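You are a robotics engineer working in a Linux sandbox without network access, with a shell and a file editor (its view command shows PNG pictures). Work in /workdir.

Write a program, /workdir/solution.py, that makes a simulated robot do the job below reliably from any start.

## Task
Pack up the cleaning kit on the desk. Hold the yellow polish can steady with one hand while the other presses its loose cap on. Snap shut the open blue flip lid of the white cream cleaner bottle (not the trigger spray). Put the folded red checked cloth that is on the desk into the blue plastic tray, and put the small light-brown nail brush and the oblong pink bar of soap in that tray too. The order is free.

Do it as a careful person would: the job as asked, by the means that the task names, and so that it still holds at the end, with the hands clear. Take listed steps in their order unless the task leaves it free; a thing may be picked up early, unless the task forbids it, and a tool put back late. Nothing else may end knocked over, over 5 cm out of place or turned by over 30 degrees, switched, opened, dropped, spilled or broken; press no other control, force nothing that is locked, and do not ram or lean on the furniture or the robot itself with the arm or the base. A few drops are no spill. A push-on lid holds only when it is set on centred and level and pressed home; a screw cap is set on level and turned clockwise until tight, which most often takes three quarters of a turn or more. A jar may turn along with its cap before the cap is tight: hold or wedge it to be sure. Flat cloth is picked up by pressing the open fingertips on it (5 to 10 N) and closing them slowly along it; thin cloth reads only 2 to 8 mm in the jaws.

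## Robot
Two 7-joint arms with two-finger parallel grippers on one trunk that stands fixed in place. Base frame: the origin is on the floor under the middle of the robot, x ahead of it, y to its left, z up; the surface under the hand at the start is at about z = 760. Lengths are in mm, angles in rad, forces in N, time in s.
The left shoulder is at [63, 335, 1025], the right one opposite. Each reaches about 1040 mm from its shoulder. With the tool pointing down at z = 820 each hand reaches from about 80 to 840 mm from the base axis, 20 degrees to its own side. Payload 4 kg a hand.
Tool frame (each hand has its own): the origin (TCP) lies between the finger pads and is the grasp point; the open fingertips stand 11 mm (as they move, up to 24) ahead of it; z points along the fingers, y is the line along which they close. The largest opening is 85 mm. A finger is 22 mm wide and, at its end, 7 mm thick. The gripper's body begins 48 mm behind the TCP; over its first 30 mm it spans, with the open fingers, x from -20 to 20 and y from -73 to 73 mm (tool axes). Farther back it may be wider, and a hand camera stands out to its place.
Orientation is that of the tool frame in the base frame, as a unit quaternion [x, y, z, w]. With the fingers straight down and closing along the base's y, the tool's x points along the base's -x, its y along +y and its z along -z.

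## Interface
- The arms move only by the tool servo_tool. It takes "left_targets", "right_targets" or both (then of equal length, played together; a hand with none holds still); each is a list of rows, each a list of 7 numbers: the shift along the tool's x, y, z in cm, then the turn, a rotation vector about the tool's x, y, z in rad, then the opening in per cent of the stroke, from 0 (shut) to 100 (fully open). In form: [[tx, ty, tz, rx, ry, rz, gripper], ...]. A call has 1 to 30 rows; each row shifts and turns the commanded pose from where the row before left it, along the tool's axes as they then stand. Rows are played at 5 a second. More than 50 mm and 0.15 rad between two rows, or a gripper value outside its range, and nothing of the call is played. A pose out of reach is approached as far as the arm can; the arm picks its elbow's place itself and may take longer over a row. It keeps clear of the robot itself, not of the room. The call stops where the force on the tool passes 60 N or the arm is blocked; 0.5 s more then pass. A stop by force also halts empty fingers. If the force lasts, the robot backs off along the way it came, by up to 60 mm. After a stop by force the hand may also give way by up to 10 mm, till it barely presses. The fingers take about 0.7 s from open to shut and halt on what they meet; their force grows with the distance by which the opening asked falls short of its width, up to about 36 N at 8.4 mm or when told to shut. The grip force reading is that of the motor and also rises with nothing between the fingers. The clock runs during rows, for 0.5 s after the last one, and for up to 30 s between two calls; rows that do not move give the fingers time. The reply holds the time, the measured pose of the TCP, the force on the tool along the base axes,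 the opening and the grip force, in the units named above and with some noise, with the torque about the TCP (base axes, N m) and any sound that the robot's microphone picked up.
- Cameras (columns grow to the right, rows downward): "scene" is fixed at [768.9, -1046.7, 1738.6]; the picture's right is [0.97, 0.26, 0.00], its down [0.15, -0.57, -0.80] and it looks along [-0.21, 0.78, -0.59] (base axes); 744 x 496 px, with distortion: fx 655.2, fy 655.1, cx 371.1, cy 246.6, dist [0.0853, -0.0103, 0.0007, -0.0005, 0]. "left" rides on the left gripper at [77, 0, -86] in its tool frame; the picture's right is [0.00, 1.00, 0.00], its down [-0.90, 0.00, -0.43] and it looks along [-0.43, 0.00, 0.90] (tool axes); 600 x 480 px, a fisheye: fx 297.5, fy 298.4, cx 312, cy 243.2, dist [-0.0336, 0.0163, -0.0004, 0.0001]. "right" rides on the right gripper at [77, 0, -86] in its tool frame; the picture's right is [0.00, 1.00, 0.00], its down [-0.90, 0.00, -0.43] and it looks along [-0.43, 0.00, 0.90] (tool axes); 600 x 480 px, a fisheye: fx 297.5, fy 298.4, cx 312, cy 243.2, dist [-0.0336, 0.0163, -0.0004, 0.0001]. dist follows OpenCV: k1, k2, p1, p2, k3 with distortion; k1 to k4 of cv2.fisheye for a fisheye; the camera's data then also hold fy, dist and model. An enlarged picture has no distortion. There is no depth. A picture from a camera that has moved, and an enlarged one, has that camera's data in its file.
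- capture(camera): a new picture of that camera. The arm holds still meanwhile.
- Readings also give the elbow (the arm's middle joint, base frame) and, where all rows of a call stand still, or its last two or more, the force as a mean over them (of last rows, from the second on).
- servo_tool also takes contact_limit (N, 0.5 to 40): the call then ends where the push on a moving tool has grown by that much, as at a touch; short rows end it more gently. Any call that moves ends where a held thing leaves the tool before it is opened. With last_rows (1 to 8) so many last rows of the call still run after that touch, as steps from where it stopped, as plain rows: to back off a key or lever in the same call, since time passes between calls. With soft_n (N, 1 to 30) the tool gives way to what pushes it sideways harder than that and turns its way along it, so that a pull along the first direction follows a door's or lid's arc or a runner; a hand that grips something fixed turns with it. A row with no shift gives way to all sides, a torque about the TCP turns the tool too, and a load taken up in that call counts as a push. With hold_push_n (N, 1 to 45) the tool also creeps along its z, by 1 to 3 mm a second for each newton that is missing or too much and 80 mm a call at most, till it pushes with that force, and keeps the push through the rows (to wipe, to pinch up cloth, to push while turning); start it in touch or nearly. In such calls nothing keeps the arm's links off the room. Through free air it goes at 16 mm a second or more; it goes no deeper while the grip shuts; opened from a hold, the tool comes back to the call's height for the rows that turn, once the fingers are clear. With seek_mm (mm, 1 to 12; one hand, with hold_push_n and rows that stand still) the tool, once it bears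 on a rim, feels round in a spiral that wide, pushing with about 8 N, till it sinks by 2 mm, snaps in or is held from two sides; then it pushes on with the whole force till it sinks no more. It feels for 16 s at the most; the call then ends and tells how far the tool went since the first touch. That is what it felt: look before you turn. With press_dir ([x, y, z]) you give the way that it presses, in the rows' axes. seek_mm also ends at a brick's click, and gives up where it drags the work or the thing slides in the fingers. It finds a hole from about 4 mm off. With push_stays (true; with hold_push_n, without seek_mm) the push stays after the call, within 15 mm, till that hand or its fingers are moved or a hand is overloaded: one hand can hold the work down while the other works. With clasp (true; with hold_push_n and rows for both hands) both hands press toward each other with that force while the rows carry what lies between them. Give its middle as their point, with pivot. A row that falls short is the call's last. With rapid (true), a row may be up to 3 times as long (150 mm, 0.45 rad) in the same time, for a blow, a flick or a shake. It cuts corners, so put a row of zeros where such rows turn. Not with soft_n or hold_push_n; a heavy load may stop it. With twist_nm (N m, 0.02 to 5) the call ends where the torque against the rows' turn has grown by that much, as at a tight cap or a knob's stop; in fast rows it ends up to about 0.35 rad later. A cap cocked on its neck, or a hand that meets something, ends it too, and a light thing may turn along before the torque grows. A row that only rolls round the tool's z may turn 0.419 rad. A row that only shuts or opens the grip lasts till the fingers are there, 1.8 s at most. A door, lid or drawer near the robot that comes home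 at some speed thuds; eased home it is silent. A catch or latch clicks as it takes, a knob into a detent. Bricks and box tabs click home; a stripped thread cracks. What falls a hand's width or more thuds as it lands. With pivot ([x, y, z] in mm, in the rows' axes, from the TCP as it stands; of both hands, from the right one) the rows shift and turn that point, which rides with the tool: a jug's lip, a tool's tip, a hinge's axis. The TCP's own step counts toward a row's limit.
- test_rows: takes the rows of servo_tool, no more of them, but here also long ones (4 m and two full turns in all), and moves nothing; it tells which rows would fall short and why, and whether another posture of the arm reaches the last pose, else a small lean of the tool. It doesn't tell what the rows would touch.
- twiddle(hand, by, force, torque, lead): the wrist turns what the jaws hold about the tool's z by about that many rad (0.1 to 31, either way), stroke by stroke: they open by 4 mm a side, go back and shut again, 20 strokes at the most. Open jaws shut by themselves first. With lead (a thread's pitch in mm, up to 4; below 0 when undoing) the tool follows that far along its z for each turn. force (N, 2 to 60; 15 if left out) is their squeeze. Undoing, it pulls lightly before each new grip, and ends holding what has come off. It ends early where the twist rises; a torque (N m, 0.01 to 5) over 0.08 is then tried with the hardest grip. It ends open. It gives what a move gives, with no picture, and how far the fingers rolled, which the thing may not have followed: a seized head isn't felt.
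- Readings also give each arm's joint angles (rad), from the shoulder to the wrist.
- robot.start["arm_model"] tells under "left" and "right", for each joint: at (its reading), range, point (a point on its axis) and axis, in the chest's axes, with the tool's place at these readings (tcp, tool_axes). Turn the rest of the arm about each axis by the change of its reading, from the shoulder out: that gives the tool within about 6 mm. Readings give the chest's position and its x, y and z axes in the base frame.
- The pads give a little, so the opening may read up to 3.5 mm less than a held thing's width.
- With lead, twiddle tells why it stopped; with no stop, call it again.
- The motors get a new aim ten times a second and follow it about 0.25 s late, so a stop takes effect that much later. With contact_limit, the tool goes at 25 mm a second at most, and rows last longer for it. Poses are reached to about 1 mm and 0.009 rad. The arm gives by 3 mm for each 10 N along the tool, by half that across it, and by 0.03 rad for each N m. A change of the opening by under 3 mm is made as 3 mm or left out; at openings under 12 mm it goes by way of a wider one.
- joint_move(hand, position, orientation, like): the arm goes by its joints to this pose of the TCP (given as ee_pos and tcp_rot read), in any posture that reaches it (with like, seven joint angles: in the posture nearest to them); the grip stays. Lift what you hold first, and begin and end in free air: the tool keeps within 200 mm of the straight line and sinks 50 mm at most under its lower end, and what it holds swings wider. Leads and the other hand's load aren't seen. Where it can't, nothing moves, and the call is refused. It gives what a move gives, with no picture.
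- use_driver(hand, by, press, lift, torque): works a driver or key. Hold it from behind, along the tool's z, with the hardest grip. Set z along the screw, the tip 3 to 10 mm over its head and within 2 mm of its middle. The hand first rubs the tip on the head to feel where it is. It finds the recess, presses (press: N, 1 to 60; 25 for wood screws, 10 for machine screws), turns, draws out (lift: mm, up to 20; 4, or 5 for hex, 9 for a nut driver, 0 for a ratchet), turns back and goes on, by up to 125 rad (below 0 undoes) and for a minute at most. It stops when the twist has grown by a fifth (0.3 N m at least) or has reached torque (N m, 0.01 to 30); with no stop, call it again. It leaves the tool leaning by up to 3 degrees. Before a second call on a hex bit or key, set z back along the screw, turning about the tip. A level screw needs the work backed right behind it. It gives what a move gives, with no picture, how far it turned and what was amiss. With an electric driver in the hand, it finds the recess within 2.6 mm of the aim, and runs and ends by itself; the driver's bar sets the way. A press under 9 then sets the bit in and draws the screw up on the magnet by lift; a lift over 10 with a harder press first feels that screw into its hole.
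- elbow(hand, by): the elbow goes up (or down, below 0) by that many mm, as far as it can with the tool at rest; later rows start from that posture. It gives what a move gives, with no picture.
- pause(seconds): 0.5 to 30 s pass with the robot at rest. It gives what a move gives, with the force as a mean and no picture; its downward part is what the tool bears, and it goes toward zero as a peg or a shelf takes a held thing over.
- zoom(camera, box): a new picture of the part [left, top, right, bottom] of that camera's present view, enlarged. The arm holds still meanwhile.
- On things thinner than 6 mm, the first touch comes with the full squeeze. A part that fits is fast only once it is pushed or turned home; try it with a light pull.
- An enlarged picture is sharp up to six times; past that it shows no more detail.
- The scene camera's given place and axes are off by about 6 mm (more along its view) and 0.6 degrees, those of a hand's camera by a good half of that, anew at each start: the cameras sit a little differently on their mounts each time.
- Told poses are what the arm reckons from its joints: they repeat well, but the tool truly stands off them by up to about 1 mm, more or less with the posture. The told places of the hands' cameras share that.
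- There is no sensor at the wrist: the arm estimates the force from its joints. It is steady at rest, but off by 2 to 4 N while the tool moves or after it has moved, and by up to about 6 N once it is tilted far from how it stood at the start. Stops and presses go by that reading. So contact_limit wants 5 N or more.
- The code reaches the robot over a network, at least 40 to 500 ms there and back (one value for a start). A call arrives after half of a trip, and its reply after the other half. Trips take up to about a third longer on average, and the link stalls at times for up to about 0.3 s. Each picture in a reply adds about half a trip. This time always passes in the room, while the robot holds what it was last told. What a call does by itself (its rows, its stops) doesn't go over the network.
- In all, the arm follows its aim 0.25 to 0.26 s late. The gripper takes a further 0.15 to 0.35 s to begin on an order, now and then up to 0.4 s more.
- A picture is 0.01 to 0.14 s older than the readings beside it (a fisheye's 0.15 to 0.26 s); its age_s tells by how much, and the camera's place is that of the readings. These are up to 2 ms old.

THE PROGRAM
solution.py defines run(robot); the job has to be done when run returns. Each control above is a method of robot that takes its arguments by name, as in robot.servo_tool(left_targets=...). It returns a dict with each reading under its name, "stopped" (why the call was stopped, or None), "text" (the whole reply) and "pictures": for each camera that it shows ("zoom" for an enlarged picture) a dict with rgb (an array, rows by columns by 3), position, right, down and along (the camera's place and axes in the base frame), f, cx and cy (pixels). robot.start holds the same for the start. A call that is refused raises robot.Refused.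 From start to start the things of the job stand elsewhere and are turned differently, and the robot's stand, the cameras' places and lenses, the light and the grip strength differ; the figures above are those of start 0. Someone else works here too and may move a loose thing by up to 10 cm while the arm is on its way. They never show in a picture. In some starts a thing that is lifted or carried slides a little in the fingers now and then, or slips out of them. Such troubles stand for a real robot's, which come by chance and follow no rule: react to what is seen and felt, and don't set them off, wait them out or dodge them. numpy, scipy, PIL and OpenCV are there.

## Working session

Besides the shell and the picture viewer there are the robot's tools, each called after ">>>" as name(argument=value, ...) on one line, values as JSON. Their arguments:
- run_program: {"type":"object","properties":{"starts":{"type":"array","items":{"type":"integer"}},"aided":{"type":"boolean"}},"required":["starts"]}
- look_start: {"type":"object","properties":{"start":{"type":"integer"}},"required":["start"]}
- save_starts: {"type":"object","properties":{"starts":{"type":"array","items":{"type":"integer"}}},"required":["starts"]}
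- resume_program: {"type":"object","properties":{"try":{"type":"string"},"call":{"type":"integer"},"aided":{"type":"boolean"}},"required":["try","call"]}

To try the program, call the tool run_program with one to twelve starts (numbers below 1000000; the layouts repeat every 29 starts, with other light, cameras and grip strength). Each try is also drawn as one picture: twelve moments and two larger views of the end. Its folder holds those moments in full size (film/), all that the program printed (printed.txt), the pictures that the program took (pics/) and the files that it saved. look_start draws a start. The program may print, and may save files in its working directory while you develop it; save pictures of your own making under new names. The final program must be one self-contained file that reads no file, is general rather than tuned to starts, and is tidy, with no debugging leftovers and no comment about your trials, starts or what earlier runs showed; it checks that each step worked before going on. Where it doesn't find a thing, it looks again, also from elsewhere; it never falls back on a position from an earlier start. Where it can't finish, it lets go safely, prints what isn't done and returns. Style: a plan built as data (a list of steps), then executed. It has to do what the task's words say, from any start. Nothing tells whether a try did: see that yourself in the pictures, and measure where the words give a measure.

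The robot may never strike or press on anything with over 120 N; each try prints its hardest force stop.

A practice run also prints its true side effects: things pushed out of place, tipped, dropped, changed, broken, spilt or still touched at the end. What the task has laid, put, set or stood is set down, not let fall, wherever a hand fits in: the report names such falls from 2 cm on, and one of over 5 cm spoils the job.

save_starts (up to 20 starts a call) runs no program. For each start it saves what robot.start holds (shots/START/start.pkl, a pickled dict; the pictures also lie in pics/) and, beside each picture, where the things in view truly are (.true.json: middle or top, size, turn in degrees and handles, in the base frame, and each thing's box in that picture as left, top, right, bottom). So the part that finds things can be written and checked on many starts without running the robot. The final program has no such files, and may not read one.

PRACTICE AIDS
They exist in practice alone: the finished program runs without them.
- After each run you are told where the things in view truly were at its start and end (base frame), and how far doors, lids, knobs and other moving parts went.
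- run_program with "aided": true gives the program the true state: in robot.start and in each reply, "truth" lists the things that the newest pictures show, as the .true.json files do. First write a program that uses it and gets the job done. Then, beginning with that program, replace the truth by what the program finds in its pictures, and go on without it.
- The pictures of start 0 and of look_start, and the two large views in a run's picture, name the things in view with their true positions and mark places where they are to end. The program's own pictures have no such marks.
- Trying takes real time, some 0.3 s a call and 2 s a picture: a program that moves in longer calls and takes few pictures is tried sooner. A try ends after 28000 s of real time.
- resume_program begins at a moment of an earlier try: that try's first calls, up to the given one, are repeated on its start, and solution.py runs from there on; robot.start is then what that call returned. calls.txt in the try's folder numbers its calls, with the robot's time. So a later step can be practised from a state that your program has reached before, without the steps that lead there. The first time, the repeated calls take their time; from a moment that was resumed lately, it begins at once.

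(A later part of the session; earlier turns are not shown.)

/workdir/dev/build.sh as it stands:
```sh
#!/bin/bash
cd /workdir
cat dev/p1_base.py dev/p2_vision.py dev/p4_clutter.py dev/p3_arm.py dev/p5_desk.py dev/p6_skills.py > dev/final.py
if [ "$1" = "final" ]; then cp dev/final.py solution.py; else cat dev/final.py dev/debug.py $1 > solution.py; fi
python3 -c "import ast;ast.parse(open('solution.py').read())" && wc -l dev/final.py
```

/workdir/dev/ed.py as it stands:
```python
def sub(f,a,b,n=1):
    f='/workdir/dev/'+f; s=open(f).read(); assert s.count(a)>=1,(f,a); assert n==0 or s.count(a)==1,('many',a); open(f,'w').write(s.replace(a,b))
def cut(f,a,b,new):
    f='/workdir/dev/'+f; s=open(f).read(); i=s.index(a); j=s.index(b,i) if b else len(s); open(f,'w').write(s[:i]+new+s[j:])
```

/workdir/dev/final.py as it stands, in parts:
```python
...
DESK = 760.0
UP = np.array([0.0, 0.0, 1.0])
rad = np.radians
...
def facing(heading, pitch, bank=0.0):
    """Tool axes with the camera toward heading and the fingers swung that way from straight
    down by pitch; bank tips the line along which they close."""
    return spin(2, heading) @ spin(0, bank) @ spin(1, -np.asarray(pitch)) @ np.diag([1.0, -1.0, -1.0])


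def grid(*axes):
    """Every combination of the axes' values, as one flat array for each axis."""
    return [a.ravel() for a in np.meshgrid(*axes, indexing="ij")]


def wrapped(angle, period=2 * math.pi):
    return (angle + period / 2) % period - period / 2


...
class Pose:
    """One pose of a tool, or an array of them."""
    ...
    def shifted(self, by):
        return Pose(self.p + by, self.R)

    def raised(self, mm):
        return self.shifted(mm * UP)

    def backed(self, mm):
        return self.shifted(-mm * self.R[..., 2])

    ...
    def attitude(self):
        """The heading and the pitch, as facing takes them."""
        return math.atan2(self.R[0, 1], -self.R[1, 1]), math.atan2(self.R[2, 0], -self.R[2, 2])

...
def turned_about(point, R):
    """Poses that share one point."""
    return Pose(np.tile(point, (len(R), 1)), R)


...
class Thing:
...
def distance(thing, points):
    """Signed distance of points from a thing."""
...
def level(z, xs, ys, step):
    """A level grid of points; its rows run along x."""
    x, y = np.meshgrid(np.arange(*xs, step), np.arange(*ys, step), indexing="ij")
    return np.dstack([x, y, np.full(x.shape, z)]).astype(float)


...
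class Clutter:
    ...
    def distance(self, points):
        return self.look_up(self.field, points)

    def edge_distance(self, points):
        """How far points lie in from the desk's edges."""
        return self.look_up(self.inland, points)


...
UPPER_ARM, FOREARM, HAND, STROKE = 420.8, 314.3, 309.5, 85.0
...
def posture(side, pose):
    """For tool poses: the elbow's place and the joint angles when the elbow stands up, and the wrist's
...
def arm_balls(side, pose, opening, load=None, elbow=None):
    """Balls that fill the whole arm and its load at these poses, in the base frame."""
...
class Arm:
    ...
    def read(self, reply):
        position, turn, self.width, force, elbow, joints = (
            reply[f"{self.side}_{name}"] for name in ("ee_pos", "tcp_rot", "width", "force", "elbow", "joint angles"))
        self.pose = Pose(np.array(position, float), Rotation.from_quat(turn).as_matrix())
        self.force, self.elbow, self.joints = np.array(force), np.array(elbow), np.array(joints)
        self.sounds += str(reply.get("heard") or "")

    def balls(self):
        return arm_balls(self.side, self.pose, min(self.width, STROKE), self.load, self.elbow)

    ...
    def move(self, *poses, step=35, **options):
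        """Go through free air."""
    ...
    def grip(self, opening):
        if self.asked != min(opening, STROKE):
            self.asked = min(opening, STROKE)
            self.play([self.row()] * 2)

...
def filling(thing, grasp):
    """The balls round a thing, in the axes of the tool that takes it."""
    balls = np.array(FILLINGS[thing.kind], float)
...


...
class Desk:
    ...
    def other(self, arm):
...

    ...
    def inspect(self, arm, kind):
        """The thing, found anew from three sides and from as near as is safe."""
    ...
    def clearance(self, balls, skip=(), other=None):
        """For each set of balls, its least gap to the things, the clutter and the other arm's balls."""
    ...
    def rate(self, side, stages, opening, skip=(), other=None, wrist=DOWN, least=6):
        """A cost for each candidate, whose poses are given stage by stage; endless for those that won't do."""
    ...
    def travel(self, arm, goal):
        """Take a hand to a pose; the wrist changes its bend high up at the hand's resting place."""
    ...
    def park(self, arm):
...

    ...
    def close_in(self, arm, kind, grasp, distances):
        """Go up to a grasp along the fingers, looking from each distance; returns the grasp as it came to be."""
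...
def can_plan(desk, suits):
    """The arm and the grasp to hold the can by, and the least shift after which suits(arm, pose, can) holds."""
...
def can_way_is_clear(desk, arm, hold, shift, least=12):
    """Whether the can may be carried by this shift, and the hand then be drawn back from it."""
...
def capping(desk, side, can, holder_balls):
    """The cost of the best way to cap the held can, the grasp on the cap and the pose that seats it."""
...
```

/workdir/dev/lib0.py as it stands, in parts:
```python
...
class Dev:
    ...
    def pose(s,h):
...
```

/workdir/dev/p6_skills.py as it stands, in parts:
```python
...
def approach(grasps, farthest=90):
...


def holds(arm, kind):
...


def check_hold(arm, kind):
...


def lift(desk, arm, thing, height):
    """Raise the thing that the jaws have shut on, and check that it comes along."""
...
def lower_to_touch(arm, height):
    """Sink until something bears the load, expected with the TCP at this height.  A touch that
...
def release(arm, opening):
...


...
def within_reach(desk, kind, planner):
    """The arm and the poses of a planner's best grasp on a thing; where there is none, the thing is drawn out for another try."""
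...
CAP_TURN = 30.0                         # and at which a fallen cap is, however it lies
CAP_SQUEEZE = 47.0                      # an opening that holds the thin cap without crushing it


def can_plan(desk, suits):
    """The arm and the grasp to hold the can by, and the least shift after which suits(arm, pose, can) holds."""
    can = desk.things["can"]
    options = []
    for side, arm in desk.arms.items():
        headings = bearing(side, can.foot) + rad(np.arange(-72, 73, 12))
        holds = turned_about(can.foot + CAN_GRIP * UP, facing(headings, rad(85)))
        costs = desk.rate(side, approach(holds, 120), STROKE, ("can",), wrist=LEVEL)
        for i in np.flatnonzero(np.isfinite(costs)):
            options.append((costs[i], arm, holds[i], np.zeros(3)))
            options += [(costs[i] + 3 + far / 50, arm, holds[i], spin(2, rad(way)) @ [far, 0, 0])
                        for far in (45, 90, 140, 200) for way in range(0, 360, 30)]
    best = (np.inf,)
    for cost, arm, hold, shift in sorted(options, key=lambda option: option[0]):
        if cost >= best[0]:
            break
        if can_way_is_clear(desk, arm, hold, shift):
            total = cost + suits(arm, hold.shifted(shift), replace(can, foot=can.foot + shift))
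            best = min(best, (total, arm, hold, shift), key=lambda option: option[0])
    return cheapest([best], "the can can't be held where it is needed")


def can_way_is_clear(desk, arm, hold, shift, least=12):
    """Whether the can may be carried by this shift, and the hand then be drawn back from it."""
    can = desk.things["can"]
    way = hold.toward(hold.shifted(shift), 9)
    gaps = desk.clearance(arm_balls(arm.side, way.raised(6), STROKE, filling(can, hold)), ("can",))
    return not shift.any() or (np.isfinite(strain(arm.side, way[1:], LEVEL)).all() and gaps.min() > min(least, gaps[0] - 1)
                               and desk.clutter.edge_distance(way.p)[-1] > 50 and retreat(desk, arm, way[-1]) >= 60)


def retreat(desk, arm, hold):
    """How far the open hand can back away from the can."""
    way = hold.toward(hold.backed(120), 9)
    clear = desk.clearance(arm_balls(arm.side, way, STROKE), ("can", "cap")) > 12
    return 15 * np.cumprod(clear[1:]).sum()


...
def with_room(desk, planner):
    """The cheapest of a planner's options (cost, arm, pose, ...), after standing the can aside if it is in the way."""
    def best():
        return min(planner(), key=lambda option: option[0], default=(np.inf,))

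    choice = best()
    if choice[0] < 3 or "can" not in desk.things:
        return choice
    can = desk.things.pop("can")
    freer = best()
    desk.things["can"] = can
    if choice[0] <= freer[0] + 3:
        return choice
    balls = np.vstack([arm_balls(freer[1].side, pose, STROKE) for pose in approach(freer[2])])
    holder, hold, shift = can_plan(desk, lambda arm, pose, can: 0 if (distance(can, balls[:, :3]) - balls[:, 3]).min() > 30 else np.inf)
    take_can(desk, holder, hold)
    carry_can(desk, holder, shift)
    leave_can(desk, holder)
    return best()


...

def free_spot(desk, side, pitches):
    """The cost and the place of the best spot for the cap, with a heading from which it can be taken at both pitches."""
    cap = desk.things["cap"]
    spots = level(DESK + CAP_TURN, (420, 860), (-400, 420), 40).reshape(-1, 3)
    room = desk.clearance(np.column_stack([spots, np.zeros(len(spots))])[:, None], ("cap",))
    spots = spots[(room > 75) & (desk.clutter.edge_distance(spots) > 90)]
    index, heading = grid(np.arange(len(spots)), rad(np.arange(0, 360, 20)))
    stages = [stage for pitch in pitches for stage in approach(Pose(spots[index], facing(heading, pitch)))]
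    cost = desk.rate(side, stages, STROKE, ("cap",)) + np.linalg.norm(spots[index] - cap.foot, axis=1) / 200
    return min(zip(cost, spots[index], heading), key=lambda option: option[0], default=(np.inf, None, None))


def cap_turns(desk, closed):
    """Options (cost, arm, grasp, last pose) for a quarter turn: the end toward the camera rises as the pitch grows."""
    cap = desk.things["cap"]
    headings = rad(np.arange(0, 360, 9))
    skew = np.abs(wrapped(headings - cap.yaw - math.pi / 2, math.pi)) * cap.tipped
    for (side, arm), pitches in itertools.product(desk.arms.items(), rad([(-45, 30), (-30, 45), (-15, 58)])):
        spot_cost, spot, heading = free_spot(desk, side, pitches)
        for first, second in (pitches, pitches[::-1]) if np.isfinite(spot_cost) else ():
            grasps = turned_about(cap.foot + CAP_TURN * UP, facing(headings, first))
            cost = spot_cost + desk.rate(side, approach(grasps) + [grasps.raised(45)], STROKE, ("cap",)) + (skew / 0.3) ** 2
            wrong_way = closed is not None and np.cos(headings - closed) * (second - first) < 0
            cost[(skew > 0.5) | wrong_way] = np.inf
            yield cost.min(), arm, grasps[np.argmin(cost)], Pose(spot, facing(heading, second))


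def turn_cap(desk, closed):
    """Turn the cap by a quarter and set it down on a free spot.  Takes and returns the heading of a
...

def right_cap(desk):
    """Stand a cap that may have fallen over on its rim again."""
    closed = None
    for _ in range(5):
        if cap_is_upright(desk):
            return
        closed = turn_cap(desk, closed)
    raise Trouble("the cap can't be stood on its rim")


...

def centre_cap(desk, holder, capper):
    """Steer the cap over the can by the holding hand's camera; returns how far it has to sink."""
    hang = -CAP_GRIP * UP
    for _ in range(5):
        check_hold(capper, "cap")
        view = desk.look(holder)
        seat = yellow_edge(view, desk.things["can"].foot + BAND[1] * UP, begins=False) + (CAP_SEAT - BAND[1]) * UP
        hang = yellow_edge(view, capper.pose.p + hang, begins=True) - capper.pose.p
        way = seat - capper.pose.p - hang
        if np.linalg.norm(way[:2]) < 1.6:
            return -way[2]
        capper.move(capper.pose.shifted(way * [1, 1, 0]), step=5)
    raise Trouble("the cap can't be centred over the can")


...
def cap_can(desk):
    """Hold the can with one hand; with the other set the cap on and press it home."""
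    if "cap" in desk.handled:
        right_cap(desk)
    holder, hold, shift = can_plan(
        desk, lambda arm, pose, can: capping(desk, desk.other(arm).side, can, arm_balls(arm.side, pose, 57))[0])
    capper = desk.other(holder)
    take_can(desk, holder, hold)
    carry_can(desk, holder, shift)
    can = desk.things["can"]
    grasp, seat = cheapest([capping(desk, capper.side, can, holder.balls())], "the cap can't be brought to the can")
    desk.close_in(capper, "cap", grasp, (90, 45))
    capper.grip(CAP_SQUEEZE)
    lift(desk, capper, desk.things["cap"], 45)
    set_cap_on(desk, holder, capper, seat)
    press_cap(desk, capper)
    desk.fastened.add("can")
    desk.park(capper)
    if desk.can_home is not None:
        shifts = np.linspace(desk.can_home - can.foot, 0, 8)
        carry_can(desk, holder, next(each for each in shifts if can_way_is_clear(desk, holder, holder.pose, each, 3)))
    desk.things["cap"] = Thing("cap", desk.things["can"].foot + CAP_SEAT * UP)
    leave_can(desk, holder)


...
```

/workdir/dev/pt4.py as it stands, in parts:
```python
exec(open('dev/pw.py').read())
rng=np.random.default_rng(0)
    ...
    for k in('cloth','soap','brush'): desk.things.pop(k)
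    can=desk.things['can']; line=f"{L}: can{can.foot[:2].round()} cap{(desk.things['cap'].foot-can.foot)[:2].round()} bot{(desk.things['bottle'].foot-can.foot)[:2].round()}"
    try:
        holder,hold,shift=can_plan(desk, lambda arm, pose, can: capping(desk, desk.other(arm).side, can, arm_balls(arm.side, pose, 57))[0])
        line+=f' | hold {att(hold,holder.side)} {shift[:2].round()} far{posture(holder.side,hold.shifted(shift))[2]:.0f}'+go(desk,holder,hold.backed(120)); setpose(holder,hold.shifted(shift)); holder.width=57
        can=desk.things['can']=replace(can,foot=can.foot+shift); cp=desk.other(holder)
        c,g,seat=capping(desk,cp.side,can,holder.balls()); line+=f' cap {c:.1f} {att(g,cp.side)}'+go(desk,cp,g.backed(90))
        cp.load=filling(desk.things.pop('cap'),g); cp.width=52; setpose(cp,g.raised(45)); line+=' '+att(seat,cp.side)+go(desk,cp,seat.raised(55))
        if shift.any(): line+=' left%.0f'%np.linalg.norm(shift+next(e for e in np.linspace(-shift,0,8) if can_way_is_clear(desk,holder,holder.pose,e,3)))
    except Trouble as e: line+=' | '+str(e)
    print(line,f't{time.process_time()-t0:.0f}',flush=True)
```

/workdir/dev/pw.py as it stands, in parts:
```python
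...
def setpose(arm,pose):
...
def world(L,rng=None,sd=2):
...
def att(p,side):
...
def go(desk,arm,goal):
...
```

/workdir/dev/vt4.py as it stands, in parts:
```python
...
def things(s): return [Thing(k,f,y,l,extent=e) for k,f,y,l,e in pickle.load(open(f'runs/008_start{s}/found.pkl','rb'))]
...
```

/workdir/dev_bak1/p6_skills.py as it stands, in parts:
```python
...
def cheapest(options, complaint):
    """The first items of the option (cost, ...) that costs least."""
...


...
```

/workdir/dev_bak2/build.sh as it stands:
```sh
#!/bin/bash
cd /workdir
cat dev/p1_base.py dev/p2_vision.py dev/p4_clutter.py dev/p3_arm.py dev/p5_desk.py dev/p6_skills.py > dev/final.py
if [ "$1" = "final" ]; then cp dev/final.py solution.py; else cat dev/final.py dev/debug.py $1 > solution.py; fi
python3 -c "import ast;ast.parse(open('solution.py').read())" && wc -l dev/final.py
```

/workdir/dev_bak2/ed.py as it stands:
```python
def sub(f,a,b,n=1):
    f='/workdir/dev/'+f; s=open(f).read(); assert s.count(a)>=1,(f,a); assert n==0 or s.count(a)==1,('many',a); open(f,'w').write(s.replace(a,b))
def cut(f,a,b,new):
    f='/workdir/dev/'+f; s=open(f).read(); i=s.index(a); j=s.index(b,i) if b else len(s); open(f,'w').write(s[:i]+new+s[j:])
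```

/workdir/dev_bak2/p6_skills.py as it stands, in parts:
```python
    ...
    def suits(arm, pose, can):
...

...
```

```bash
cd /workdir && ls runs/022_start66 && sed -n 120,128p runs/022_start66/calls.txt | cut -c1-400; sed -n 143,149p runs/022_start66/calls.txt | cut -c1-400; grep -h -A3 "w5[56].* \[can" runs/01[36]*/log.txt runs/022*/log.txt | grep "\[can" | cut -c1-120 | head -40
```

```text
calls.txt
film
film.png
log.txt
pics
printed.txt
solution.py
views.pkl
120 256.3 s capture
121 259.5 s servo_tool
122 261.6 s servo_tool
123 266.4 s servo_tool
124 267.2 s servo_tool
125 268.6 s servo_tool
126 273.4 s servo_tool
127 273.5 s capture
128 276.2 s servo_tool
143 304.8 s servo_tool
144 307.0 s joint_move
145 310.8 s servo_tool
146 311.6 s servo_tool
147 313.5 s servo_tool
148 314.9 s servo_tool
149 317.2 s servo_tool
#92 t228 l 10 [705.8,70.6,885.4] [-8,85] F[4,2,-7] w56.0 J[-0.2,2,-0.4,-1.4,0.2]   [can [-20,0,3] t0]
#93 t230 l 6 6 [706.1,71,878.1] [-8,85] F[4,2,-5] w56.0 J[-0.2,1.9,-0.4,-1.4,0.2] STOP r4 touch  [can [-20,-0,3] t0]
#121 t288 l 11 [796,71.7,885.7] [-8,85] F[4,0,-4] w56.0 J[-0.1,1.7,-0.3,-1.2,0.2]   [can [-21,-0,3] t0]
#122 t290 l 6 6 [797.1,71.4,878.2] [-7,85] F[3,1,-2] w56.0 J[-0.1,1.7,-0.3,-1.2,0.2] STOP r6 touch  [can [-20,0,3] t0]
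#123 t292 l 2 [796,71.9,877] [-7,85] F[4,-0,-2] w85.2 J[-0.1,1.7,-0.3,-1.2,0.2]   [can [-20,-0,3] t0]
#112 t275 l 10 [841,-38,884.6] [-17,85] F[1,3,-5] w56.3 J[-0.1,1.4,-0.3,-1,0.3]   [can [-20,0,1] t0]
#113 t277 l 6 6 [841.8,-38.7,876.9] [-17,85] F[1,4,-2] w56.3 J[-0.1,1.4,-0.3,-1,0.3] STOP r6 touch  [can [-19,0,1] t0]
#139 t334 l 11 [887.3,-116.9,883.6] [-17,84] F[-0,4,-5] w56.3 J[-0.1,1,-0.4,-0.7,0.4]   [can [-20,0,1] t0]
#140 t336 l 6 6 [888.2,-116.6,877.1] [-17,85] F[-0,3,-2] w56.3 J[-0.1,1,-0.4,-0.7,0.4] STOP r6 touch  [can [-19,-0,0] t0
#141 t338 l 2 [888.2,-116.6,877.2] [-17,85] F[-0,3,-2] w85.0 J[-0.1,1,-0.4,-0.7,0.4]   [can [-20,-0,1] t0]
#92 t212 l 22 [794.1,44.5,886.5] [-17,85] F[1,-1,-2] w56.3 J[-0.1,1.7,-0.1,-1.2,0.1]   [can [-20,0,2] t0]
#93 t214 l 7 6 [794.6,44,877.6] [-17,85] F[2,-3,2] w56.3 J[-0.1,1.7,-0.1,-1.2,0.1] STOP r7 touch  [can [-19,-0,2] t0]
#113 t256 l 21 [893.2,-128.3,884.4] [-17,85] F[2,-1,-1] w56.3 J[-0.1,0.9,-0.5,-0.7,0.4]   [can [-20,1,2] t0]
#114 t258 l 6 6 [893.7,-127.8,877.9] [-17,85] F[2,-1,3] w56.3 J[-0.1,0.9,-0.5,-0.7,0.4] STOP r6 touch  [can [-20,0,2] t0
#115 t260 l 2 [893.7,-127.8,877.9] [-17,85] F[2,-1,3] w85.1 J[-0.1,0.9,-0.5,-0.7,0.4]   [can [-21,0,2] t0]
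#91 t238 l 15 [726,-2.2,886.5] [-27,85] F[3,-2,-4] w56.4 J[-0.1,1.8,0,-1.3,0.1]   [can [-21,-1,3] t0]
#92 t240 l 6 6 [726.3,-2.4,879.2] [-27,85] F[4,-2,-1] w56.4 J[-0.1,1.8,0.1,-1.3,0.1] STOP r6 touch  [can [-21,-1,2] t0]
#126 t306 l 15 [845.2,-71.7,884.4] [-27,85] F[3,-1,-3] w56.4 J[-0.1,1.3,0,-0.9,0.1]   [can [-21,-1,2] t0]
#127 t308 l 6 6 [846.4,-71.4,879.4] [-27,85] F[3,-1,0] w56.4 J[-0.1,1.3,0,-0.9,0.1] STOP r6 touch  [can [-21,-1,2] t0]
#128 t310 l 2 [846.4,-71.4,879.5] [-27,85] F[3,-0,1] w85.1 J[-0.1,1.3,0,-0.9,0.1]   [can [-22,-1,2] t0]
#94 t226 l 15 [725,58.1,886] [-14,85] F[1,1,-1] w56.4 J[-0.1,1.9,-0.2,-1.4,0.2]   [can [-21,1,-0] t0]
#95 t228 l 6 6 [725.4,58.4,878.9] [-14,85] F[1,2,1] w56.4 J[-0.1,1.9,-0.2,-1.4,0.2] STOP r6 touch  [can [-21,1,1] t0]
#121 t283 l 16 [847.2,128.9,886.2] [-14,85] F[2,1,-1] w56.4 J[-0.1,1.6,0,-1.1,0.1]   [can [-21,0,-0] t0]
#122 t285 l 6 6 [847.5,128,879.3] [-14,85] F[0,2,2] w56.4 J[-0.1,1.6,0,-1.1,0.1] STOP r5 touch  [can [-21,0,0] t0]
#123 t286 l 2 [847,128,879.5] [-14,85] F[1,1,2] w85.1 J[-0.1,1.6,0,-1.1,0.1]   [can [-23,1,-0] t0]
#91 t215 l 15 [800.4,-350.2,877.6] [-40,85] F[1,-0,2] w56.3 J[-0.2,0.5,-0.2,-0.4,0.3]   [can [-20,-0,-0] t0]
#92 t216 l 1 [803.2,-348.5,877.9] [-40,84] F[0,0,0] w56.3 J[-0.2,0.5,-0.1,-0.4,0.3]   [can [-20,-0,0] t1]
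#93 t218 l 4 6 [804.9,-349.9,877.8] [-40,85] F[0,-0,2] w56.3 J[-0.2,0.5,-0.1,-0.4,0.3]   [can [-20,-0,-1] t0]
#112 t261 l 15 [734.1,-229.7,878] [-40,84] F[2,2,-3] w56.1 J[-0.2,1.3,0,-0.9,0.2]   [can [-20,-1,0] t0]
#113 t262 l 1 [735.2,-228.9,884.9] [-40,84] F[1,2,-2] w56.1 J[-0.2,1.3,0,-0.9,0.2]   [can [-20,-0,0] t0]
#114 t264 l 6 6 [735.8,-230.3,877.9] [-40,85] F[2,1,1] w56.1 J[-0.2,1.3,0,-0.9,0.2] STOP r6 touch  [can [-20,-1,0] t0]
#115 t265 l 2 [735.3,-229.5,878.1] [-40,85] F[2,1,1] w85.1 J[-0.2,1.3,0,-0.9,0.2]   [can [-21,-0,1] t0]
#110 t260 l 21 [750.3,113.4,884.4] [4,85] F[-1,2,-6] w56.3 J[-0.1,1.8,-0.6,-1.4,0.2]   [can [-20,0,0] t0]
#111 t261 l 6 6 [751,113.2,878.2] [4,85] F[-1,0,-4] w56.3 J[-0.1,1.8,-0.6,-1.4,0.2] STOP r5 touch  [can [-20,1,1] t0]
#139 t318 l 22 [924.3,212.6,883.8] [4,85] F[0,-2,-3] w56.3 J[-0,1.3,-0.4,-0.9,0.2]   [can [-21,1,1] t0]
#140 t320 l 6 6 [925.1,212.3,878] [4,85] F[-0,-1,-3] w56.3 J[-0,1.3,-0.4,-0.9,0.2] STOP r6 touch  [can [-20,1,0] t0]
#141 t322 l 2 [925.1,212.3,878] [4,85] F[0,-1,-3] w85.1 J[-0,1.3,-0.4,-0.9,0.2]   [can [-21,1,0] t0]
#102 t233 l 15 [800.9,-348.3,878.8] [-40,84] F[-1,-1,-4] w56.4 J[-0.2,0.6,-0.1,-0.4,0.3]   [can [-21,-0,2] t1]
#103 t234 l 1 [799.8,-347.3,878.6] [-40,84] F[-1,-1,-5] w56.4 J[-0.2,0.6,-0.1,-0.4,0.3]   [can [-20,-1,3] t0]
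#104 t235 l 4 6 [800.8,-347.4,878.4] [-40,85] F[-1,-1,-5] w56.4 J[-0.2,0.6,-0.1,-0.4,0.3]   [can [-20,-1,2] t0]
```

```bash
cd /workdir && cat > dev/pt5.py <<'EOF'
exec(open('dev/pw.py').read())
rng=np.random.default_rng(int(sys.argv[1])); ymax=float(sys.argv[3]); bad=0
for rep in range(int(sys.argv[2])):
    L=int(rng.integers(20)); desk=world(L); t0=time.process_time()
    for k in('cloth','soap','brush','can'): desk.things.pop(k)
    while True:
        p=desk.things['bottle'].foot+[rng.uniform(70,300),rng.uniform(20,ymax),0]
        if desk.clearance(np.array([[[*p[:2],795,29]]]))[0]>26: break
    can=desk.things['can']=Thing('can',p); line=f"{L}: can{can.foot[:2].round()} cap{(desk.things['cap'].foot-can.foot)[:2].round()}"
    try:
        holder,hold,shift=can_plan(desk, lambda arm, pose, can: capping(desk, desk.other(arm).side, can, arm_balls(arm.side, pose, 57))[0])
        line+=f' | hold {att(hold,holder.side)} {shift[:2].round()} far{posture(holder.side,hold.shifted(shift))[2]:.0f}'+go(desk,holder,hold.backed(120)); setpose(holder,hold.shifted(shift)); holder.width=57
        can=desk.things['can']=replace(can,foot=can.foot+shift); cp=desk.other(holder)
        c,g,seat=capping(desk,cp.side,can,holder.balls()); line+=f' cap {c:.1f} {att(g,cp.side)}'+go(desk,cp,g.backed(90))
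        cp.load=filling(desk.things.pop('cap'),g); cp.width=52; setpose(cp,g.raised(45)); line+=' '+att(seat,cp.side)+go(desk,cp,seat.raised(55))
        if shift.any(): line+=' left%.0f'%np.linalg.norm(shift+next(e for e in np.linspace(-shift,0,8) if can_way_is_clear(desk,holder,holder.pose,e,3)))
    except Trouble as e: line+=' | FAIL '+str(e); bad+=1
    print(line,f't{time.process_time()-t0:.0f}',flush=True)
print('bad',bad)
EOF
(python3 dev/pt5.py 1 40 250 > /tmp/a1.txt &  python3 dev/pt5.py 2 40 660 > /tmp/a2.txt; wait); cat /tmp/a1.txt; grep "FAIL\|NOROUTE\|bad\|left[1-9]" /tmp/a2.txt
```

```text
9: can[ 907. -297.] cap[-107.  108.] | FAIL the can can't be held where it is needed t0
10: can[ 907. -258.] cap[-108.   69.] | FAIL the can can't be held where it is needed t0
17: can[ 830. -185.] cap[-79.  46.] | hold l h-70 p85 [ 0. 90.] far688 cap 3.8 r h75 p39 r h60 p39 left0 t3
8: can[ 764. -274.] cap[-16. 134.] | FAIL the can can't be held where it is needed t1
17: can[ 821. -210.] cap[-70.  70.] | hold l h-59 p85 [45. 78.] far689 cap 6.1 r h75 p46 r h45 p46 left0 t2
15: can[ 796. -250.] cap[  7. 109.] | FAIL the can can't be held where it is needed t1
7: can[ 735. -221.] cap[65. 78.] | hold l h-63 p85 [-78.  45.] far528 cap 1.5 r h30 p12 r h-45 p12 left0 t2
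8: can[ 811. -216.] cap[-63.  76.] | hold l h-60 p85 [45. 78.] far683 cap 7.3 r h75 p46 r h60 p46 left0 t2
9: can[ 752. -293.] cap[ 48. 104.] | hold l h-66 p85 [-78.  45.] far585 cap 3.0 r h45 p12 r h-75 p12 left0 t2
9: can[ 715. -187.] cap[85. -3.] | hold l h-74 p85 [-45.  78.] far559 cap 0.5 r h15 p12 r h60 p12 left0 t2
9: can[ 698. -208.] cap[102.  19.] | hold l h-76 p85 [-45.   0.] far585 cap 0.8 r h30 p12 r h60 p12 left0 t2
15: can[ 798. -266.] cap[  6. 126.] | FAIL the can can't be held where it is needed t0
9: can[ 885. -194.] cap[-85.   4.] | hold l h-33 p85 [-70. 121.] far561 cap 3.1 r h60 p31 r h0 p31 left0 t2
12: can[ 813. -196.] cap[-62. 107.] | FAIL the can can't be held where it is needed t1
10: can[ 733. -311.] cap[ 66. 122.] | hold l h-68 p85 [-70. 121.] far553 cap 1.2 r h30 p12 r h-30 p12 left0 t2
16: can[833. -82.] cap[-85. -59.] | hold l h-64 p85 [0. 0.] far663 cap 5.0 r h15 p31 r h45 p31 t3
16: can[ 702. -230.] cap[47. 90.] | FAIL the can can't be held where it is needed t1
17: can[ 862. -245.] cap[-110.  105.] | hold l h-48 p85 [  0. 140.] far640 cap 6.4 r h75 p39 r h-15 p39 left0 t2
0: can[ 846. -233.] cap[-94.  43.] | hold l h-60 p85 [ 0. 90.] far674 cap 4.3 r h75 p39 r h45 p39 left0 t2
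9: can[ 824. -324.] cap[-24. 135.] | hold l h-41 p85 [-173.  100.] far517 cap 0.8 r h15 p12 r h-45 p12 left0 t2
9: can[ 892. -178.] cap[-92. -11.] | hold l h-32 p85 [-45.  78.] far602 cap 3.6 r h60 p31 r h0 p31 left0 t2
13: can[705. -41.] cap[ 96. -50.] | hold l h-66 p85 [0. 0.] far541 cap 2.8 r h75 p31 r h75 p31 t1
9: can[ 848. -289.] cap[-48. 100.] | FAIL the can can't be held where it is needed t1
3: can[ 729. -329.] cap[ 19. 138.] | FAIL the can can't be held where it is needed t1
12: can[ 737. -206.] cap[ 14. 116.] | hold l h-63 p85 [-121.   70.] far471 cap 1.1 r h45 p12 r h90 p12 left0 t2
5: can[785.   0.] cap[ 64. -89.] | hold l h-61 p85 [0. 0.] far589 cap 5.3 r h45 p31 r h60 p31 t2
1: can[ 853. -249.] cap[-49. 110.] | FAIL the can can't be held where it is needed t1
4: can[ 665. -233.] cap[86. 93.] | hold l h-79 p85 [  0. 200.] far562 cap 0.2 r h30 p12 r h60 p12 left0 t2
8: can[771. -57.] cap[-23. -83.] | hold l h-65 p85 [0. 0.] far600 cap 2.9 r h75 p39 r h75 p39 t1
5: can[ 855. -211.] cap[ -6. 122.] | FAIL the can can't be held where it is needed t0
1: can[ 813. -244.] cap[-10. 106.] | FAIL the can can't be held where it is needed t1
9: can[ 911. -238.] cap[-111.   48.] | FAIL the can can't be held where it is needed t0
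14: can[ 886. -251.] cap[-82. 112.] | FAIL the can can't be held where it is needed t1
5: can[ 909. -186.] cap[-60.  97.] | FAIL the can can't be held where it is needed t0
18: can[ 780. -106.] cap[ 24. -84.] | hold l h-67 p85 [0. 0.] far631 cap 2.8 r h60 p31 r h60 p31 t1
7: can[735. -54.] cap[ 66. -89.] | hold l h-42 p85 [0. 0.] far494 cap 2.1 r h60 p22 r h-15 p22 t1
13: can[ 807. -227.] cap[ -5. 136.] | hold l h-61 p85 [-173.  100.] far478 cap 1.0 r h30 p22 r h-30 p22 left0 t2
15: can[ 794. -233.] cap[ 9. 92.] | FAIL the can can't be held where it is needed t1
9: can[ 693. -260.] cap[107.  71.] | hold l h-79 p85 [-45.  78.] far582 cap 0.6 r h15 p12 r h60 p12 left0 t2
18: can[ 720. -279.] cap[84. 89.] | FAIL the can can't be held where it is needed t0
bad 17
16: can[ 680. -245.] cap[ 69. 104.] | FAIL the can can't be held where it is needed t0
11: can[ 665. -214.] cap[87. 74.] | FAIL the can can't be held where it is needed t1
9: can[ 869. -322.] cap[-69. 132.] | FAIL the can can't be held where it is needed t0
18: can[ 759. -324.] cap[ 45. 134.] | FAIL the can can't be held where it is needed t0
18: can[ 873. -296.] cap[-69. 106.] | FAIL the can can't be held where it is needed t0
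bad 5
```

```bash
cd /workdir && rm -rf dev_bak3 && cp -r dev dev_bak3 && cat > /tmp/e.py <<'EOF'
exec(open('/workdir/dev/ed.py').read())
f='/workdir/dev/p6_skills.py'
sub(f,'''def can_plan(desk, suits):
    """The arm and the grasp to hold the can by, and the least shift after which suits(arm, pose, can) holds."""''',
'''def can_plan(desk, price, limit=np.inf):
    """The best option (cost, arm, grasp, shift) under a limit for holding the can and carrying it to
    where price(arm, pose, can) is low."""''')
sub(f,'''    best = (np.inf,)
    for cost, arm, hold, shift in sorted(options, key=lambda option: option[0]):
        if cost >= best[0]:
            break
        if can_way_is_clear(desk, arm, hold, shift):
            total = cost + suits(arm, hold.shifted(shift), replace(can, foot=can.foot + shift))
            best = min(best, (total, arm, hold, shift), key=lambda option: option[0])
    return cheapest([best], "the can can't be held where it is needed")
''','''    best = (np.inf,)
    for cost, arm, hold, shift in sorted(options, key=lambda option: option[0]):
        if cost < limit and can_way_is_clear(desk, arm, hold, shift):
            total = cost + price(arm, hold.shifted(shift), replace(can, foot=can.foot + shift))
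            if total < limit:
                best, limit = (total, arm, hold, shift), total
    return best
''')
sub(f,'''retreat(desk, arm, way[-1]) >= 60)''','''retreat(desk, arm, way[-1], least) >= 60)''')
sub(f,'''def retreat(desk, arm, hold):''','''def retreat(desk, arm, hold, least=4):''')
sub(f,'''("can", "cap")) > 12
''','''("can", "cap")) > least
''')
sub(f,'''    holder, hold, shift = can_plan(desk, lambda arm, pose, can: 0 if (distance(can, balls[:, :3]) - balls[:, 3]).min() > 30 else np.inf)
''','''    plan = can_plan(desk, lambda arm, pose, can: 0 if (distance(can, balls[:, :3]) - balls[:, 3]).min() > 30 else np.inf)
    if not np.isfinite(plan[0]):
        return choice
    _, holder, hold, shift = plan
''')
cut(f,'def free_spot(','def cap_turns(','''def free_spots(desk):
    """Places for the middle of the cap that have room round them, the nearest first."""
    spots = level(DESK + CAP_TURN, (420, 860), (-400, 420), 40).reshape(-1, 3)
    room = desk.clearance(np.column_stack([spots, np.zeros(len(spots))])[:, None], ("cap",))
    spots = spots[(room > 75) & (desk.clutter.edge_distance(spots) > 90)]
    return spots[np.argsort(np.linalg.norm(spots - desk.things["cap"].foot, axis=1))]


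def best_spot(desk, side, spots, pitches):
    """The cost and the place of the best of these spots, with a heading from which it is reached at all these pitches."""
    index, heading = grid(np.arange(len(spots)), rad(np.arange(0, 360, 20)))
    stages = [stage for pitch in pitches for stage in approach(Pose(spots[index], facing(heading, pitch)))]
    cost = desk.rate(side, stages, STROKE, ("cap",)) + np.linalg.norm(spots[index] - desk.things["cap"].foot, axis=1) / 200
    return min(zip(cost, spots[index], heading), key=lambda option: option[0], default=(np.inf, None, None))


''')
cut(f,'def cap_turns(','def right_cap(','''def cap_moves(desk, spots, turns, closed=None):
    """Options (cost, arm, grasp, last pose) for taking the cap at one pitch and setting it down on a spot
    at another.  The end toward the camera rises as the pitch grows."""
    cap = desk.things["cap"]
    headings = rad(np.arange(0, 360, 9))
    skew = np.abs(wrapped(headings - cap.yaw - math.pi / 2, math.pi)) * cap.tipped
    for (side, arm), pitches in itertools.product(desk.arms.items(), rad(turns)):
        spot_cost, spot, heading = best_spot(desk, side, spots, pitches)
        for first, second in (pitches, pitches[::-1]) if np.isfinite(spot_cost) else ():
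            grasps = turned_about(cap.foot + CAP_TURN * UP, facing(headings, first))
            cost = spot_cost + desk.rate(side, approach(grasps) + [grasps.raised(45)], STROKE, ("cap",)) + (skew / 0.3) ** 2
            wrong_way = closed is not None and np.cos(headings - closed) * (second - first) < 0
            cost[(skew > 0.5) | wrong_way] = np.inf
            yield cost.min(), arm, grasps[np.argmin(cost)], Pose(spot, facing(heading, second))


def take_cap(desk, arm, grasp):
    desk.close_in(arm, "cap", grasp, (90, 45))
    arm.grip(CAP_SQUEEZE)
    lift(desk, arm, desk.things["cap"], 45)


def move_cap(desk, spots, turns, closed=None):
    """Set the cap down on one of these spots.  Takes and returns the heading of a lying cap's closed
    end, where that is known."""
    stood = not desk.things["cap"].tipped
    arm, grasp, goal = within_reach(desk, "cap", partial(cap_moves, desk, spots, turns, closed))
    desk.park(desk.other(arm))
    take_cap(desk, arm, grasp)
    desk.travel(arm, goal.raised(45))
    lower_to_touch(arm, goal.p[2] + 3)
    check_hold(arm, "cap")
    release(arm, STROKE)
    arm.move(arm.pose.backed(90), step=15)
    heading, pitch = goal.attitude()
    laid = stood and abs(pitch - grasp.attitude()[1]) > rad(45)
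    desk.things["cap"] = Thing("cap", goal.p - CAP_TURN * UP, heading + math.pi / 2, tipped=int(laid))
    lies = desk.inspect(arm, "cap").tipped and laid
    return heading + math.pi * (pitch < grasp.attitude()[1]) if lies else None


''')
sub(f,'closed = turn_cap(desk, closed)','closed = move_cap(desk, free_spots(desk), QUARTER_TURNS, closed)')
sub(f,'''CAP_SQUEEZE = 47.0 ''','''QUARTER_TURNS = [(-45, 30), (-30, 45), (-15, 58)]       # pitches between which a fallen cap is turned over
NO_TURNS = [(pitch, pitch) for pitch in (-15, 0, 15, 30, 45)]
CAP_SQUEEZE = 47.0 ''')
sub(f,'def centre_cap(','''def capping_plan(desk, limit=np.inf):
    return can_plan(desk, lambda arm, pose, can: capping(desk, desk.other(arm).side, can, arm_balls(arm.side, pose, 57))[0], limit)


def handier_spots(desk, limit, count=4):
    """The nearest few spots from which capping would cost less than this."""
    cap, spots = desk.things["cap"], []
    for spot in free_spots(desk):
        desk.things["cap"] = Thing("cap", spot - CAP_TURN * UP)
        if len(spots) < count and capping_plan(desk, limit)[0] < limit:
            spots.append(spot)
    desk.things["cap"] = cap
    return np.array(spots)


def centre_cap(''')
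sub(f,'''    holder, hold, shift = can_plan(
        desk, lambda arm, pose, can: capping(desk, desk.other(arm).side, can, arm_balls(arm.side, pose, 57))[0])
''','''    plan = capping_plan(desk)
    spots = handier_spots(desk, min(plan[0] - 2, 14)) if plan[0] > 12 else ()
    if len(spots):
        move_cap(desk, spots, NO_TURNS)
        right_cap(desk)
        plan = capping_plan(desk)
    holder, hold, shift = cheapest([plan], "the can can't be held where it is needed")
''')
sub(f,'''    desk.close_in(capper, "cap", grasp, (90, 45))
    capper.grip(CAP_SQUEEZE)
    lift(desk, capper, desk.things["cap"], 45)
''','''    take_cap(desk, capper, grasp)
''')
sub(f,'holder.pose, each, 3)','holder.pose, each, 4)')
EOF
python3 /tmp/e.py && dev/build.sh && cat > dev/pt5.py <<'EOF'
exec(open('dev/pw.py').read())
rng=np.random.default_rng(int(sys.argv[1])); ymax=float(sys.argv[3]); bad=0
for rep in range(int(sys.argv[2])):
    L=int(rng.integers(20)) if ymax else rep%20; desk=world(L,None if ymax else rng); t0=time.process_time()
    for k in('cloth','soap','brush'): desk.things.pop(k)
    if ymax:
        desk.things.pop('can')
        while True:
            p=desk.things['bottle'].foot+[rng.uniform(70,300),rng.uniform(20,ymax),0]
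            if desk.clearance(np.array([[[*p[:2],795,29]]]))[0]>26: break
        desk.things['can']=Thing('can',p)
    can=desk.things['can']; line=f"{L}: can{can.foot[:2].round()} cap{(desk.things['cap'].foot-can.foot)[:2].round()}"
    try:
        plan=capping_plan(desk); line+=f' c{plan[0]:.0f}'
        spots = handier_spots(desk, min(plan[0] - 2, 14)) if plan[0] > 12 else ()
        if len(spots):
            c,*ch=min(cap_moves(desk,spots,NO_TURNS),key=lambda o:o[0],default=(np.inf,))
            line+=f' MOVE{c:.1f}'
            if np.isfinite(c):
                arm,g,goal=ch; line+=f' {att(g,arm.side)}>{goal.p[:2].round()}'; desk.things['cap']=Thing('cap',goal.p-30*UP); plan=capping_plan(desk); line+=f' c{plan[0]:.0f}'
        holder,hold,shift=cheapest([plan],'x')
        line+=f' | {att(hold,holder.side)} {shift[:2].round()} far{posture(holder.side,hold.shifted(shift))[2]:.0f}'+go(desk,holder,hold.backed(120)); setpose(holder,hold.shifted(shift)); holder.width=57
        can=desk.things['can']=replace(can,foot=can.foot+shift); cp=desk.other(holder)
        c,g,seat=capping(desk,cp.side,can,holder.balls()); line+=f' cap {c:.1f} {att(g,cp.side)}'+go(desk,cp,g.backed(90))
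        cp.load=filling(desk.things.pop('cap'),g); cp.width=52; setpose(cp,g.raised(45)); line+=go(desk,cp,seat.raised(55))
        if shift.any(): line+=' left%.0f'%np.linalg.norm(shift+next(e for e in np.linspace(-shift,0,8) if can_way_is_clear(desk,holder,holder.pose,e,4)))
    except Trouble as e: line+=' | FAIL'; bad+=1
    print(line,f't{time.process_time()-t0:.0f}',flush=True)
print('bad',bad)
EOF
(timeout 560 python3 dev/pt5.py 1 40 250 > /tmp/a1.txt &  timeout 560 python3 dev/pt5.py 2 40 0 > /tmp/a2.txt; wait); grep "MOVE\|FAIL\|NOROUTE\|bad\|left[1-9]" /tmp/a1.txt; echo; grep "MOVE\|FAIL\|NOROUTE\|bad\|left[1-9]\| c1[0-9]" /tmp/a2.txt
```

```text
9: can[ 907. -297.] cap[-107.  108.] | FAIL the can can't be held where it is needed t0
10: can[ 907. -258.] cap[-108.   69.] | FAIL the can can't be held where it is needed t0
8: can[ 764. -274.] cap[-16. 134.] | FAIL the can can't be held where it is needed t1
15: can[ 796. -250.] cap[  7. 109.] | FAIL the can can't be held where it is needed t1
15: can[ 798. -266.] cap[  6. 126.] | FAIL the can can't be held where it is needed t1
12: can[ 813. -196.] cap[-62. 107.] | FAIL the can can't be held where it is needed t1
16: can[ 702. -230.] cap[47. 90.] | FAIL the can can't be held where it is needed t1
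9: can[ 848. -289.] cap[-48. 100.] | FAIL the can can't be held where it is needed t1
3: can[ 729. -329.] cap[ 19. 138.] | FAIL the can can't be held where it is needed t1
1: can[ 853. -249.] cap[-49. 110.] | FAIL the can can't be held where it is needed t1
5: can[ 855. -211.] cap[ -6. 122.] | FAIL the can can't be held where it is needed t0
1: can[ 813. -244.] cap[-10. 106.] | FAIL the can can't be held where it is needed t0
9: can[ 911. -238.] cap[-111.   48.] | FAIL the can can't be held where it is needed t0
14: can[ 886. -251.] cap[-82. 112.] | FAIL the can can't be held where it is needed t1
5: can[ 909. -186.] cap[-60.  97.] | FAIL the can can't be held where it is needed t0
15: can[ 794. -233.] cap[ 9. 92.] | FAIL the can can't be held where it is needed t1
18: can[ 720. -279.] cap[84. 89.] | FAIL the can can't be held where it is needed t0
bad 17
Traceback (most recent call last):
  File "/tmp/e.py", line 3, in <module>
    sub(f,'''def can_plan(desk, suits):
    ~~~^^^^^^^^^^^^^^^^^^^^^^^^^^^^^^^^
  File "<string>", line 2, in sub
FileNotFoundError: [Errno 2] No such file or directory: '/workdir/dev//workdir/dev/p6_skills.py'
Traceback (most recent call last):
  File "/workdir/dev/pt5.py", line 7, in <module>
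    p=desk.things['bottle'].foot+[rng.uniform(70,300),rng.uniform(20,ymax),0]
                                                      ~~~~~~~~~~~^^^^^^^^^
  File "numpy/random/_generator.pyx", line 1098, in numpy.random._generator.Generator.uniform
  File "numpy/random/_common.pyx", line 635, in numpy.random._common.cont
  File "numpy/random/_common.pyx", line 433, in numpy.random._common.check_constraint
ValueError: high - low < 0
```

```bash
cd /workdir && cat dev/ed.py && sed -i "s#^f='/workdir/dev/p6_skills.py'#f='p6_skills.py'#" /tmp/e.py && python3 /tmp/e.py && dev/build.sh && cat > dev/pt5.py <<'EOF'
exec(open('dev/pw.py').read())
rng=np.random.default_rng(int(sys.argv[1])); ymax=float(sys.argv[3]); bad=0
for rep in range(int(sys.argv[2])):
    L=int(rng.integers(20)) if ymax else rep%20; desk=world(L,None if ymax else rng); t0=time.process_time()
    for k in('cloth','soap','brush'): desk.things.pop(k)
    if ymax:
        desk.things.pop('can')
        while True:
            p=desk.things['bottle'].foot+[rng.uniform(70,300),rng.uniform(20,ymax),0]
            if desk.clearance(np.array([[[*p[:2],795,29]]]))[0]>26: break
        desk.things['can']=Thing('can',p)
    can=desk.things['can']; line=f"{L}: can{can.foot[:2].round()} cap{(desk.things['cap'].foot-can.foot)[:2].round()}"
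    try:
        plan=capping_plan(desk); line+=f' c{plan[0]:.0f}'
        spots = handier_spots(desk, min(plan[0] - 2, 14)) if plan[0] > 12 else ()
        if len(spots):
            c,*ch=min(cap_moves(desk,spots,NO_TURNS),key=lambda o:o[0],default=(np.inf,))
            line+=f' MOVE{c:.1f}'
            if np.isfinite(c):
                arm,g,goal=ch; line+=f' {att(g,arm.side)}>{goal.p[:2].round()}'; desk.things['cap']=Thing('cap',goal.p-30*UP); plan=capping_plan(desk); line+=f' c{plan[0]:.0f}'
        holder,hold,shift=cheapest([plan],'x')
        line+=f' | {att(hold,holder.side)} {shift[:2].round()} far{posture(holder.side,hold.shifted(shift))[2]:.0f}'+go(desk,holder,hold.backed(120)); setpose(holder,hold.shifted(shift)); holder.width=57
        can=desk.things['can']=replace(can,foot=can.foot+shift); cp=desk.other(holder)
        c,g,seat=capping(desk,cp.side,can,holder.balls()); line+=f' cap {c:.1f} {att(g,cp.side)}'+go(desk,cp,g.backed(90))
        cp.load=filling(desk.things.pop('cap'),g); cp.width=52; setpose(cp,g.raised(45)); line+=go(desk,cp,seat.raised(55))
        if shift.any(): line+=' left%.0f'%np.linalg.norm(shift+next(e for e in np.linspace(-shift,0,8) if can_way_is_clear(desk,holder,holder.pose,e,4)))
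    except Trouble as e: line+=' | FAIL'; bad+=1
    print(line,f't{time.process_time()-t0:.0f}',flush=True)
print('bad',bad)
EOF
(timeout 560 python3 dev/pt5.py 1 40 250 > /tmp/a1.txt &  timeout 560 python3 dev/pt5.py 2 40 0 > /tmp/a2.txt; wait); grep "MOVE\|FAIL\|NOROUTE\|bad\|left[1-9]" /tmp/a1.txt; echo; grep "MOVE\|FAIL\|NOROUTE\|bad\|left[1-9]\| c1[0-9]" /tmp/a2.txt
```

```text
def sub(f,a,b,n=1):
    f='/workdir/dev/'+f; s=open(f).read(); assert s.count(a)>=1,(f,a); assert n==0 or s.count(a)==1,('many',a); open(f,'w').write(s.replace(a,b))
def cut(f,a,b,new):
    f='/workdir/dev/'+f; s=open(f).read(); i=s.index(a); j=s.index(b,i) if b else len(s); open(f,'w').write(s[:i]+new+s[j:])
1705 dev/final.py
9: can[ 907. -297.] cap[-107.  108.] cinf | FAIL t20
10: can[ 907. -258.] cap[-108.   69.] cinf MOVE0.8 r h9 p15>[740. -40.] c11 | r h-7 p85 [-173.  100.] far441 cap 3.6 l h-75 p31 left0 t12
8: can[ 764. -274.] cap[-16. 134.] cinf MOVE0.2 r h18 p15>[ 780. -120.] c8 | l h-41 p85 [ 23. -39.] far673 cap 2.9 r h-45 p22 left0 t9
17: can[ 821. -210.] cap[-70.  70.] c13 MOVE0.4 l h-36 p30>[740. -80.] c6 | l h-35 p85 [-45. -78.] far651 cap 1.2 r h-45 p22 left0 t14
15: can[ 796. -250.] cap[  7. 109.] cinf MOVE0.7 r h-18 p30>[ 820. -120.] c11 | l h-38 p85 [ 45. -78.] far724 cap 4.2 r h-30 p22 left0 t9
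8: can[ 811. -216.] cap[-63.  76.] c14 MOVE0.4 l h-36 p30>[740. -80.] c6 | l h-24 p85 [-23. -39.] far652 cap 1.3 r h-45 p22 left0 t12
15: can[ 798. -266.] cap[  6. 126.] cinf MOVE0.5 r h0 p30>[820. -80.] c6 | l h-39 p85 [0. 0.] far652 cap 4.1 r h-30 p31 t8
12: can[ 813. -196.] cap[-62. 107.] cinf MOVE0.2 r h18 p15>[740. -80.] c12 | l h-71 p85 [  0. 200.] far664 cap 3.1 r h90 p39 left0 t11
16: can[ 702. -230.] cap[47. 90.] cinf MOVE2.1 r h-45 p15>[ 780. -120.] c12 | l h-53 p85 [  70. -121.] far694 cap 3.6 r h15 p12 left0 t5
17: can[ 862. -245.] cap[-110.  105.] c13 MOVE0.2 r h18 p15>[ 740. -120.] c11 | l h-24 p85 [-23. -39.] far708 cap 6.4 r h-60 p31 left0 t11
9: can[ 848. -289.] cap[-48. 100.] cinf MOVE0.4 r h0 p30>[ 820. -160.] c9 | l h-26 p85 [-173.  100.] far525 cap 1.3 r h15 p12 left0 t7
3: can[ 729. -329.] cap[ 19. 138.] cinf MOVE0.2 r h9 p15>[ 740. -160.] c6 | l h-45 p85 [0. 0.] far643 cap 4.2 r h-60 p22 t6
1: can[ 853. -249.] cap[-49. 110.] cinf MOVE1.6 r h9 p15>[820. -80.] c6 | l h-24 p85 [0. 0.] far694 cap 4.1 r h-30 p31 t2
5: can[ 855. -211.] cap[ -6. 122.] cinf MOVE1.0 r h0 p30>[820.  40.] c6 | l h-34 p85 [0. 0.] far665 cap 3.9 r h15 p31 t4
1: can[ 813. -244.] cap[-10. 106.] cinf MOVE1.9 r h-18 p15>[ 620. -120.] c6 | l h-61 p85 [0. 0.] far688 cap 4.1 r h-15 p31 t5
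9: can[ 911. -238.] cap[-111.   48.] cinf MOVE1.5 r h9 p15>[700.  80.] c13 | r h-18 p85 [-100.  173.] far594 cap 5.4 l h-90 p39 left0 t11
14: can[ 886. -251.] cap[-82. 112.] cinf MOVE0.4 r h18 p30>[820. -80.] c10 | l h-23 p85 [-45.   0.] far688 cap 4.3 r h-30 p31 left0 t8
5: can[ 909. -186.] cap[-60.  97.] cinf MOVE0.9 r h18 p30>[820.  40.] c8 | l h-31 p85 [-39. -23.] far675 cap 3.6 r h15 p31 left0 t6
15: can[ 794. -233.] cap[ 9. 92.] cinf MOVE1.6 r h-45 p30>[820. -80.] c8 | l h-26 p85 [-78.  45.] far553 cap 1.4 r h0 p22 left0 t9
18: can[ 720. -279.] cap[84. 89.] cinf MOVE1.0 r h-45 p30>[ 820. -120.] c8 | l h-55 p85 [0. 0.] far612 cap 4.7 r h-15 p22 t4
bad 1

5: can[928. 213.] cap[ -81. -301.] c10 | l h-8 p85 [-173. -100.] far444 cap 3.1 r h15 p31 left0 t2
8: can[ 731. -231.] cap[19. 91.] c11 | l h-40 p85 [  70. -121.] far710 cap 3.8 r h-60 p22 left0 t2
15: can[ 898. -130.] cap[-95.  -9.] c11 | l h-17 p85 [-70. 121.] far548 cap 3.8 r h60 p31 left0 t2
5: can[925. 214.] cap[ -74. -305.] c10 | l h-8 p85 [-173. -100.] far440 cap 3.0 r h15 p31 left0 t2
8: can[ 733. -227.] cap[13. 86.] c13 MOVE0.7 l h-54 p30>[ 740. -120.] c10 | l h-40 p85 [  70. -121.] far709 cap 2.7 r h-60 p22 left0 t7
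15: can[ 899. -131.] cap[-99.  -9.] c11 | l h-17 p85 [-70. 121.] far549 cap 3.8 r h60 p31 left0 t2
bad 0
```

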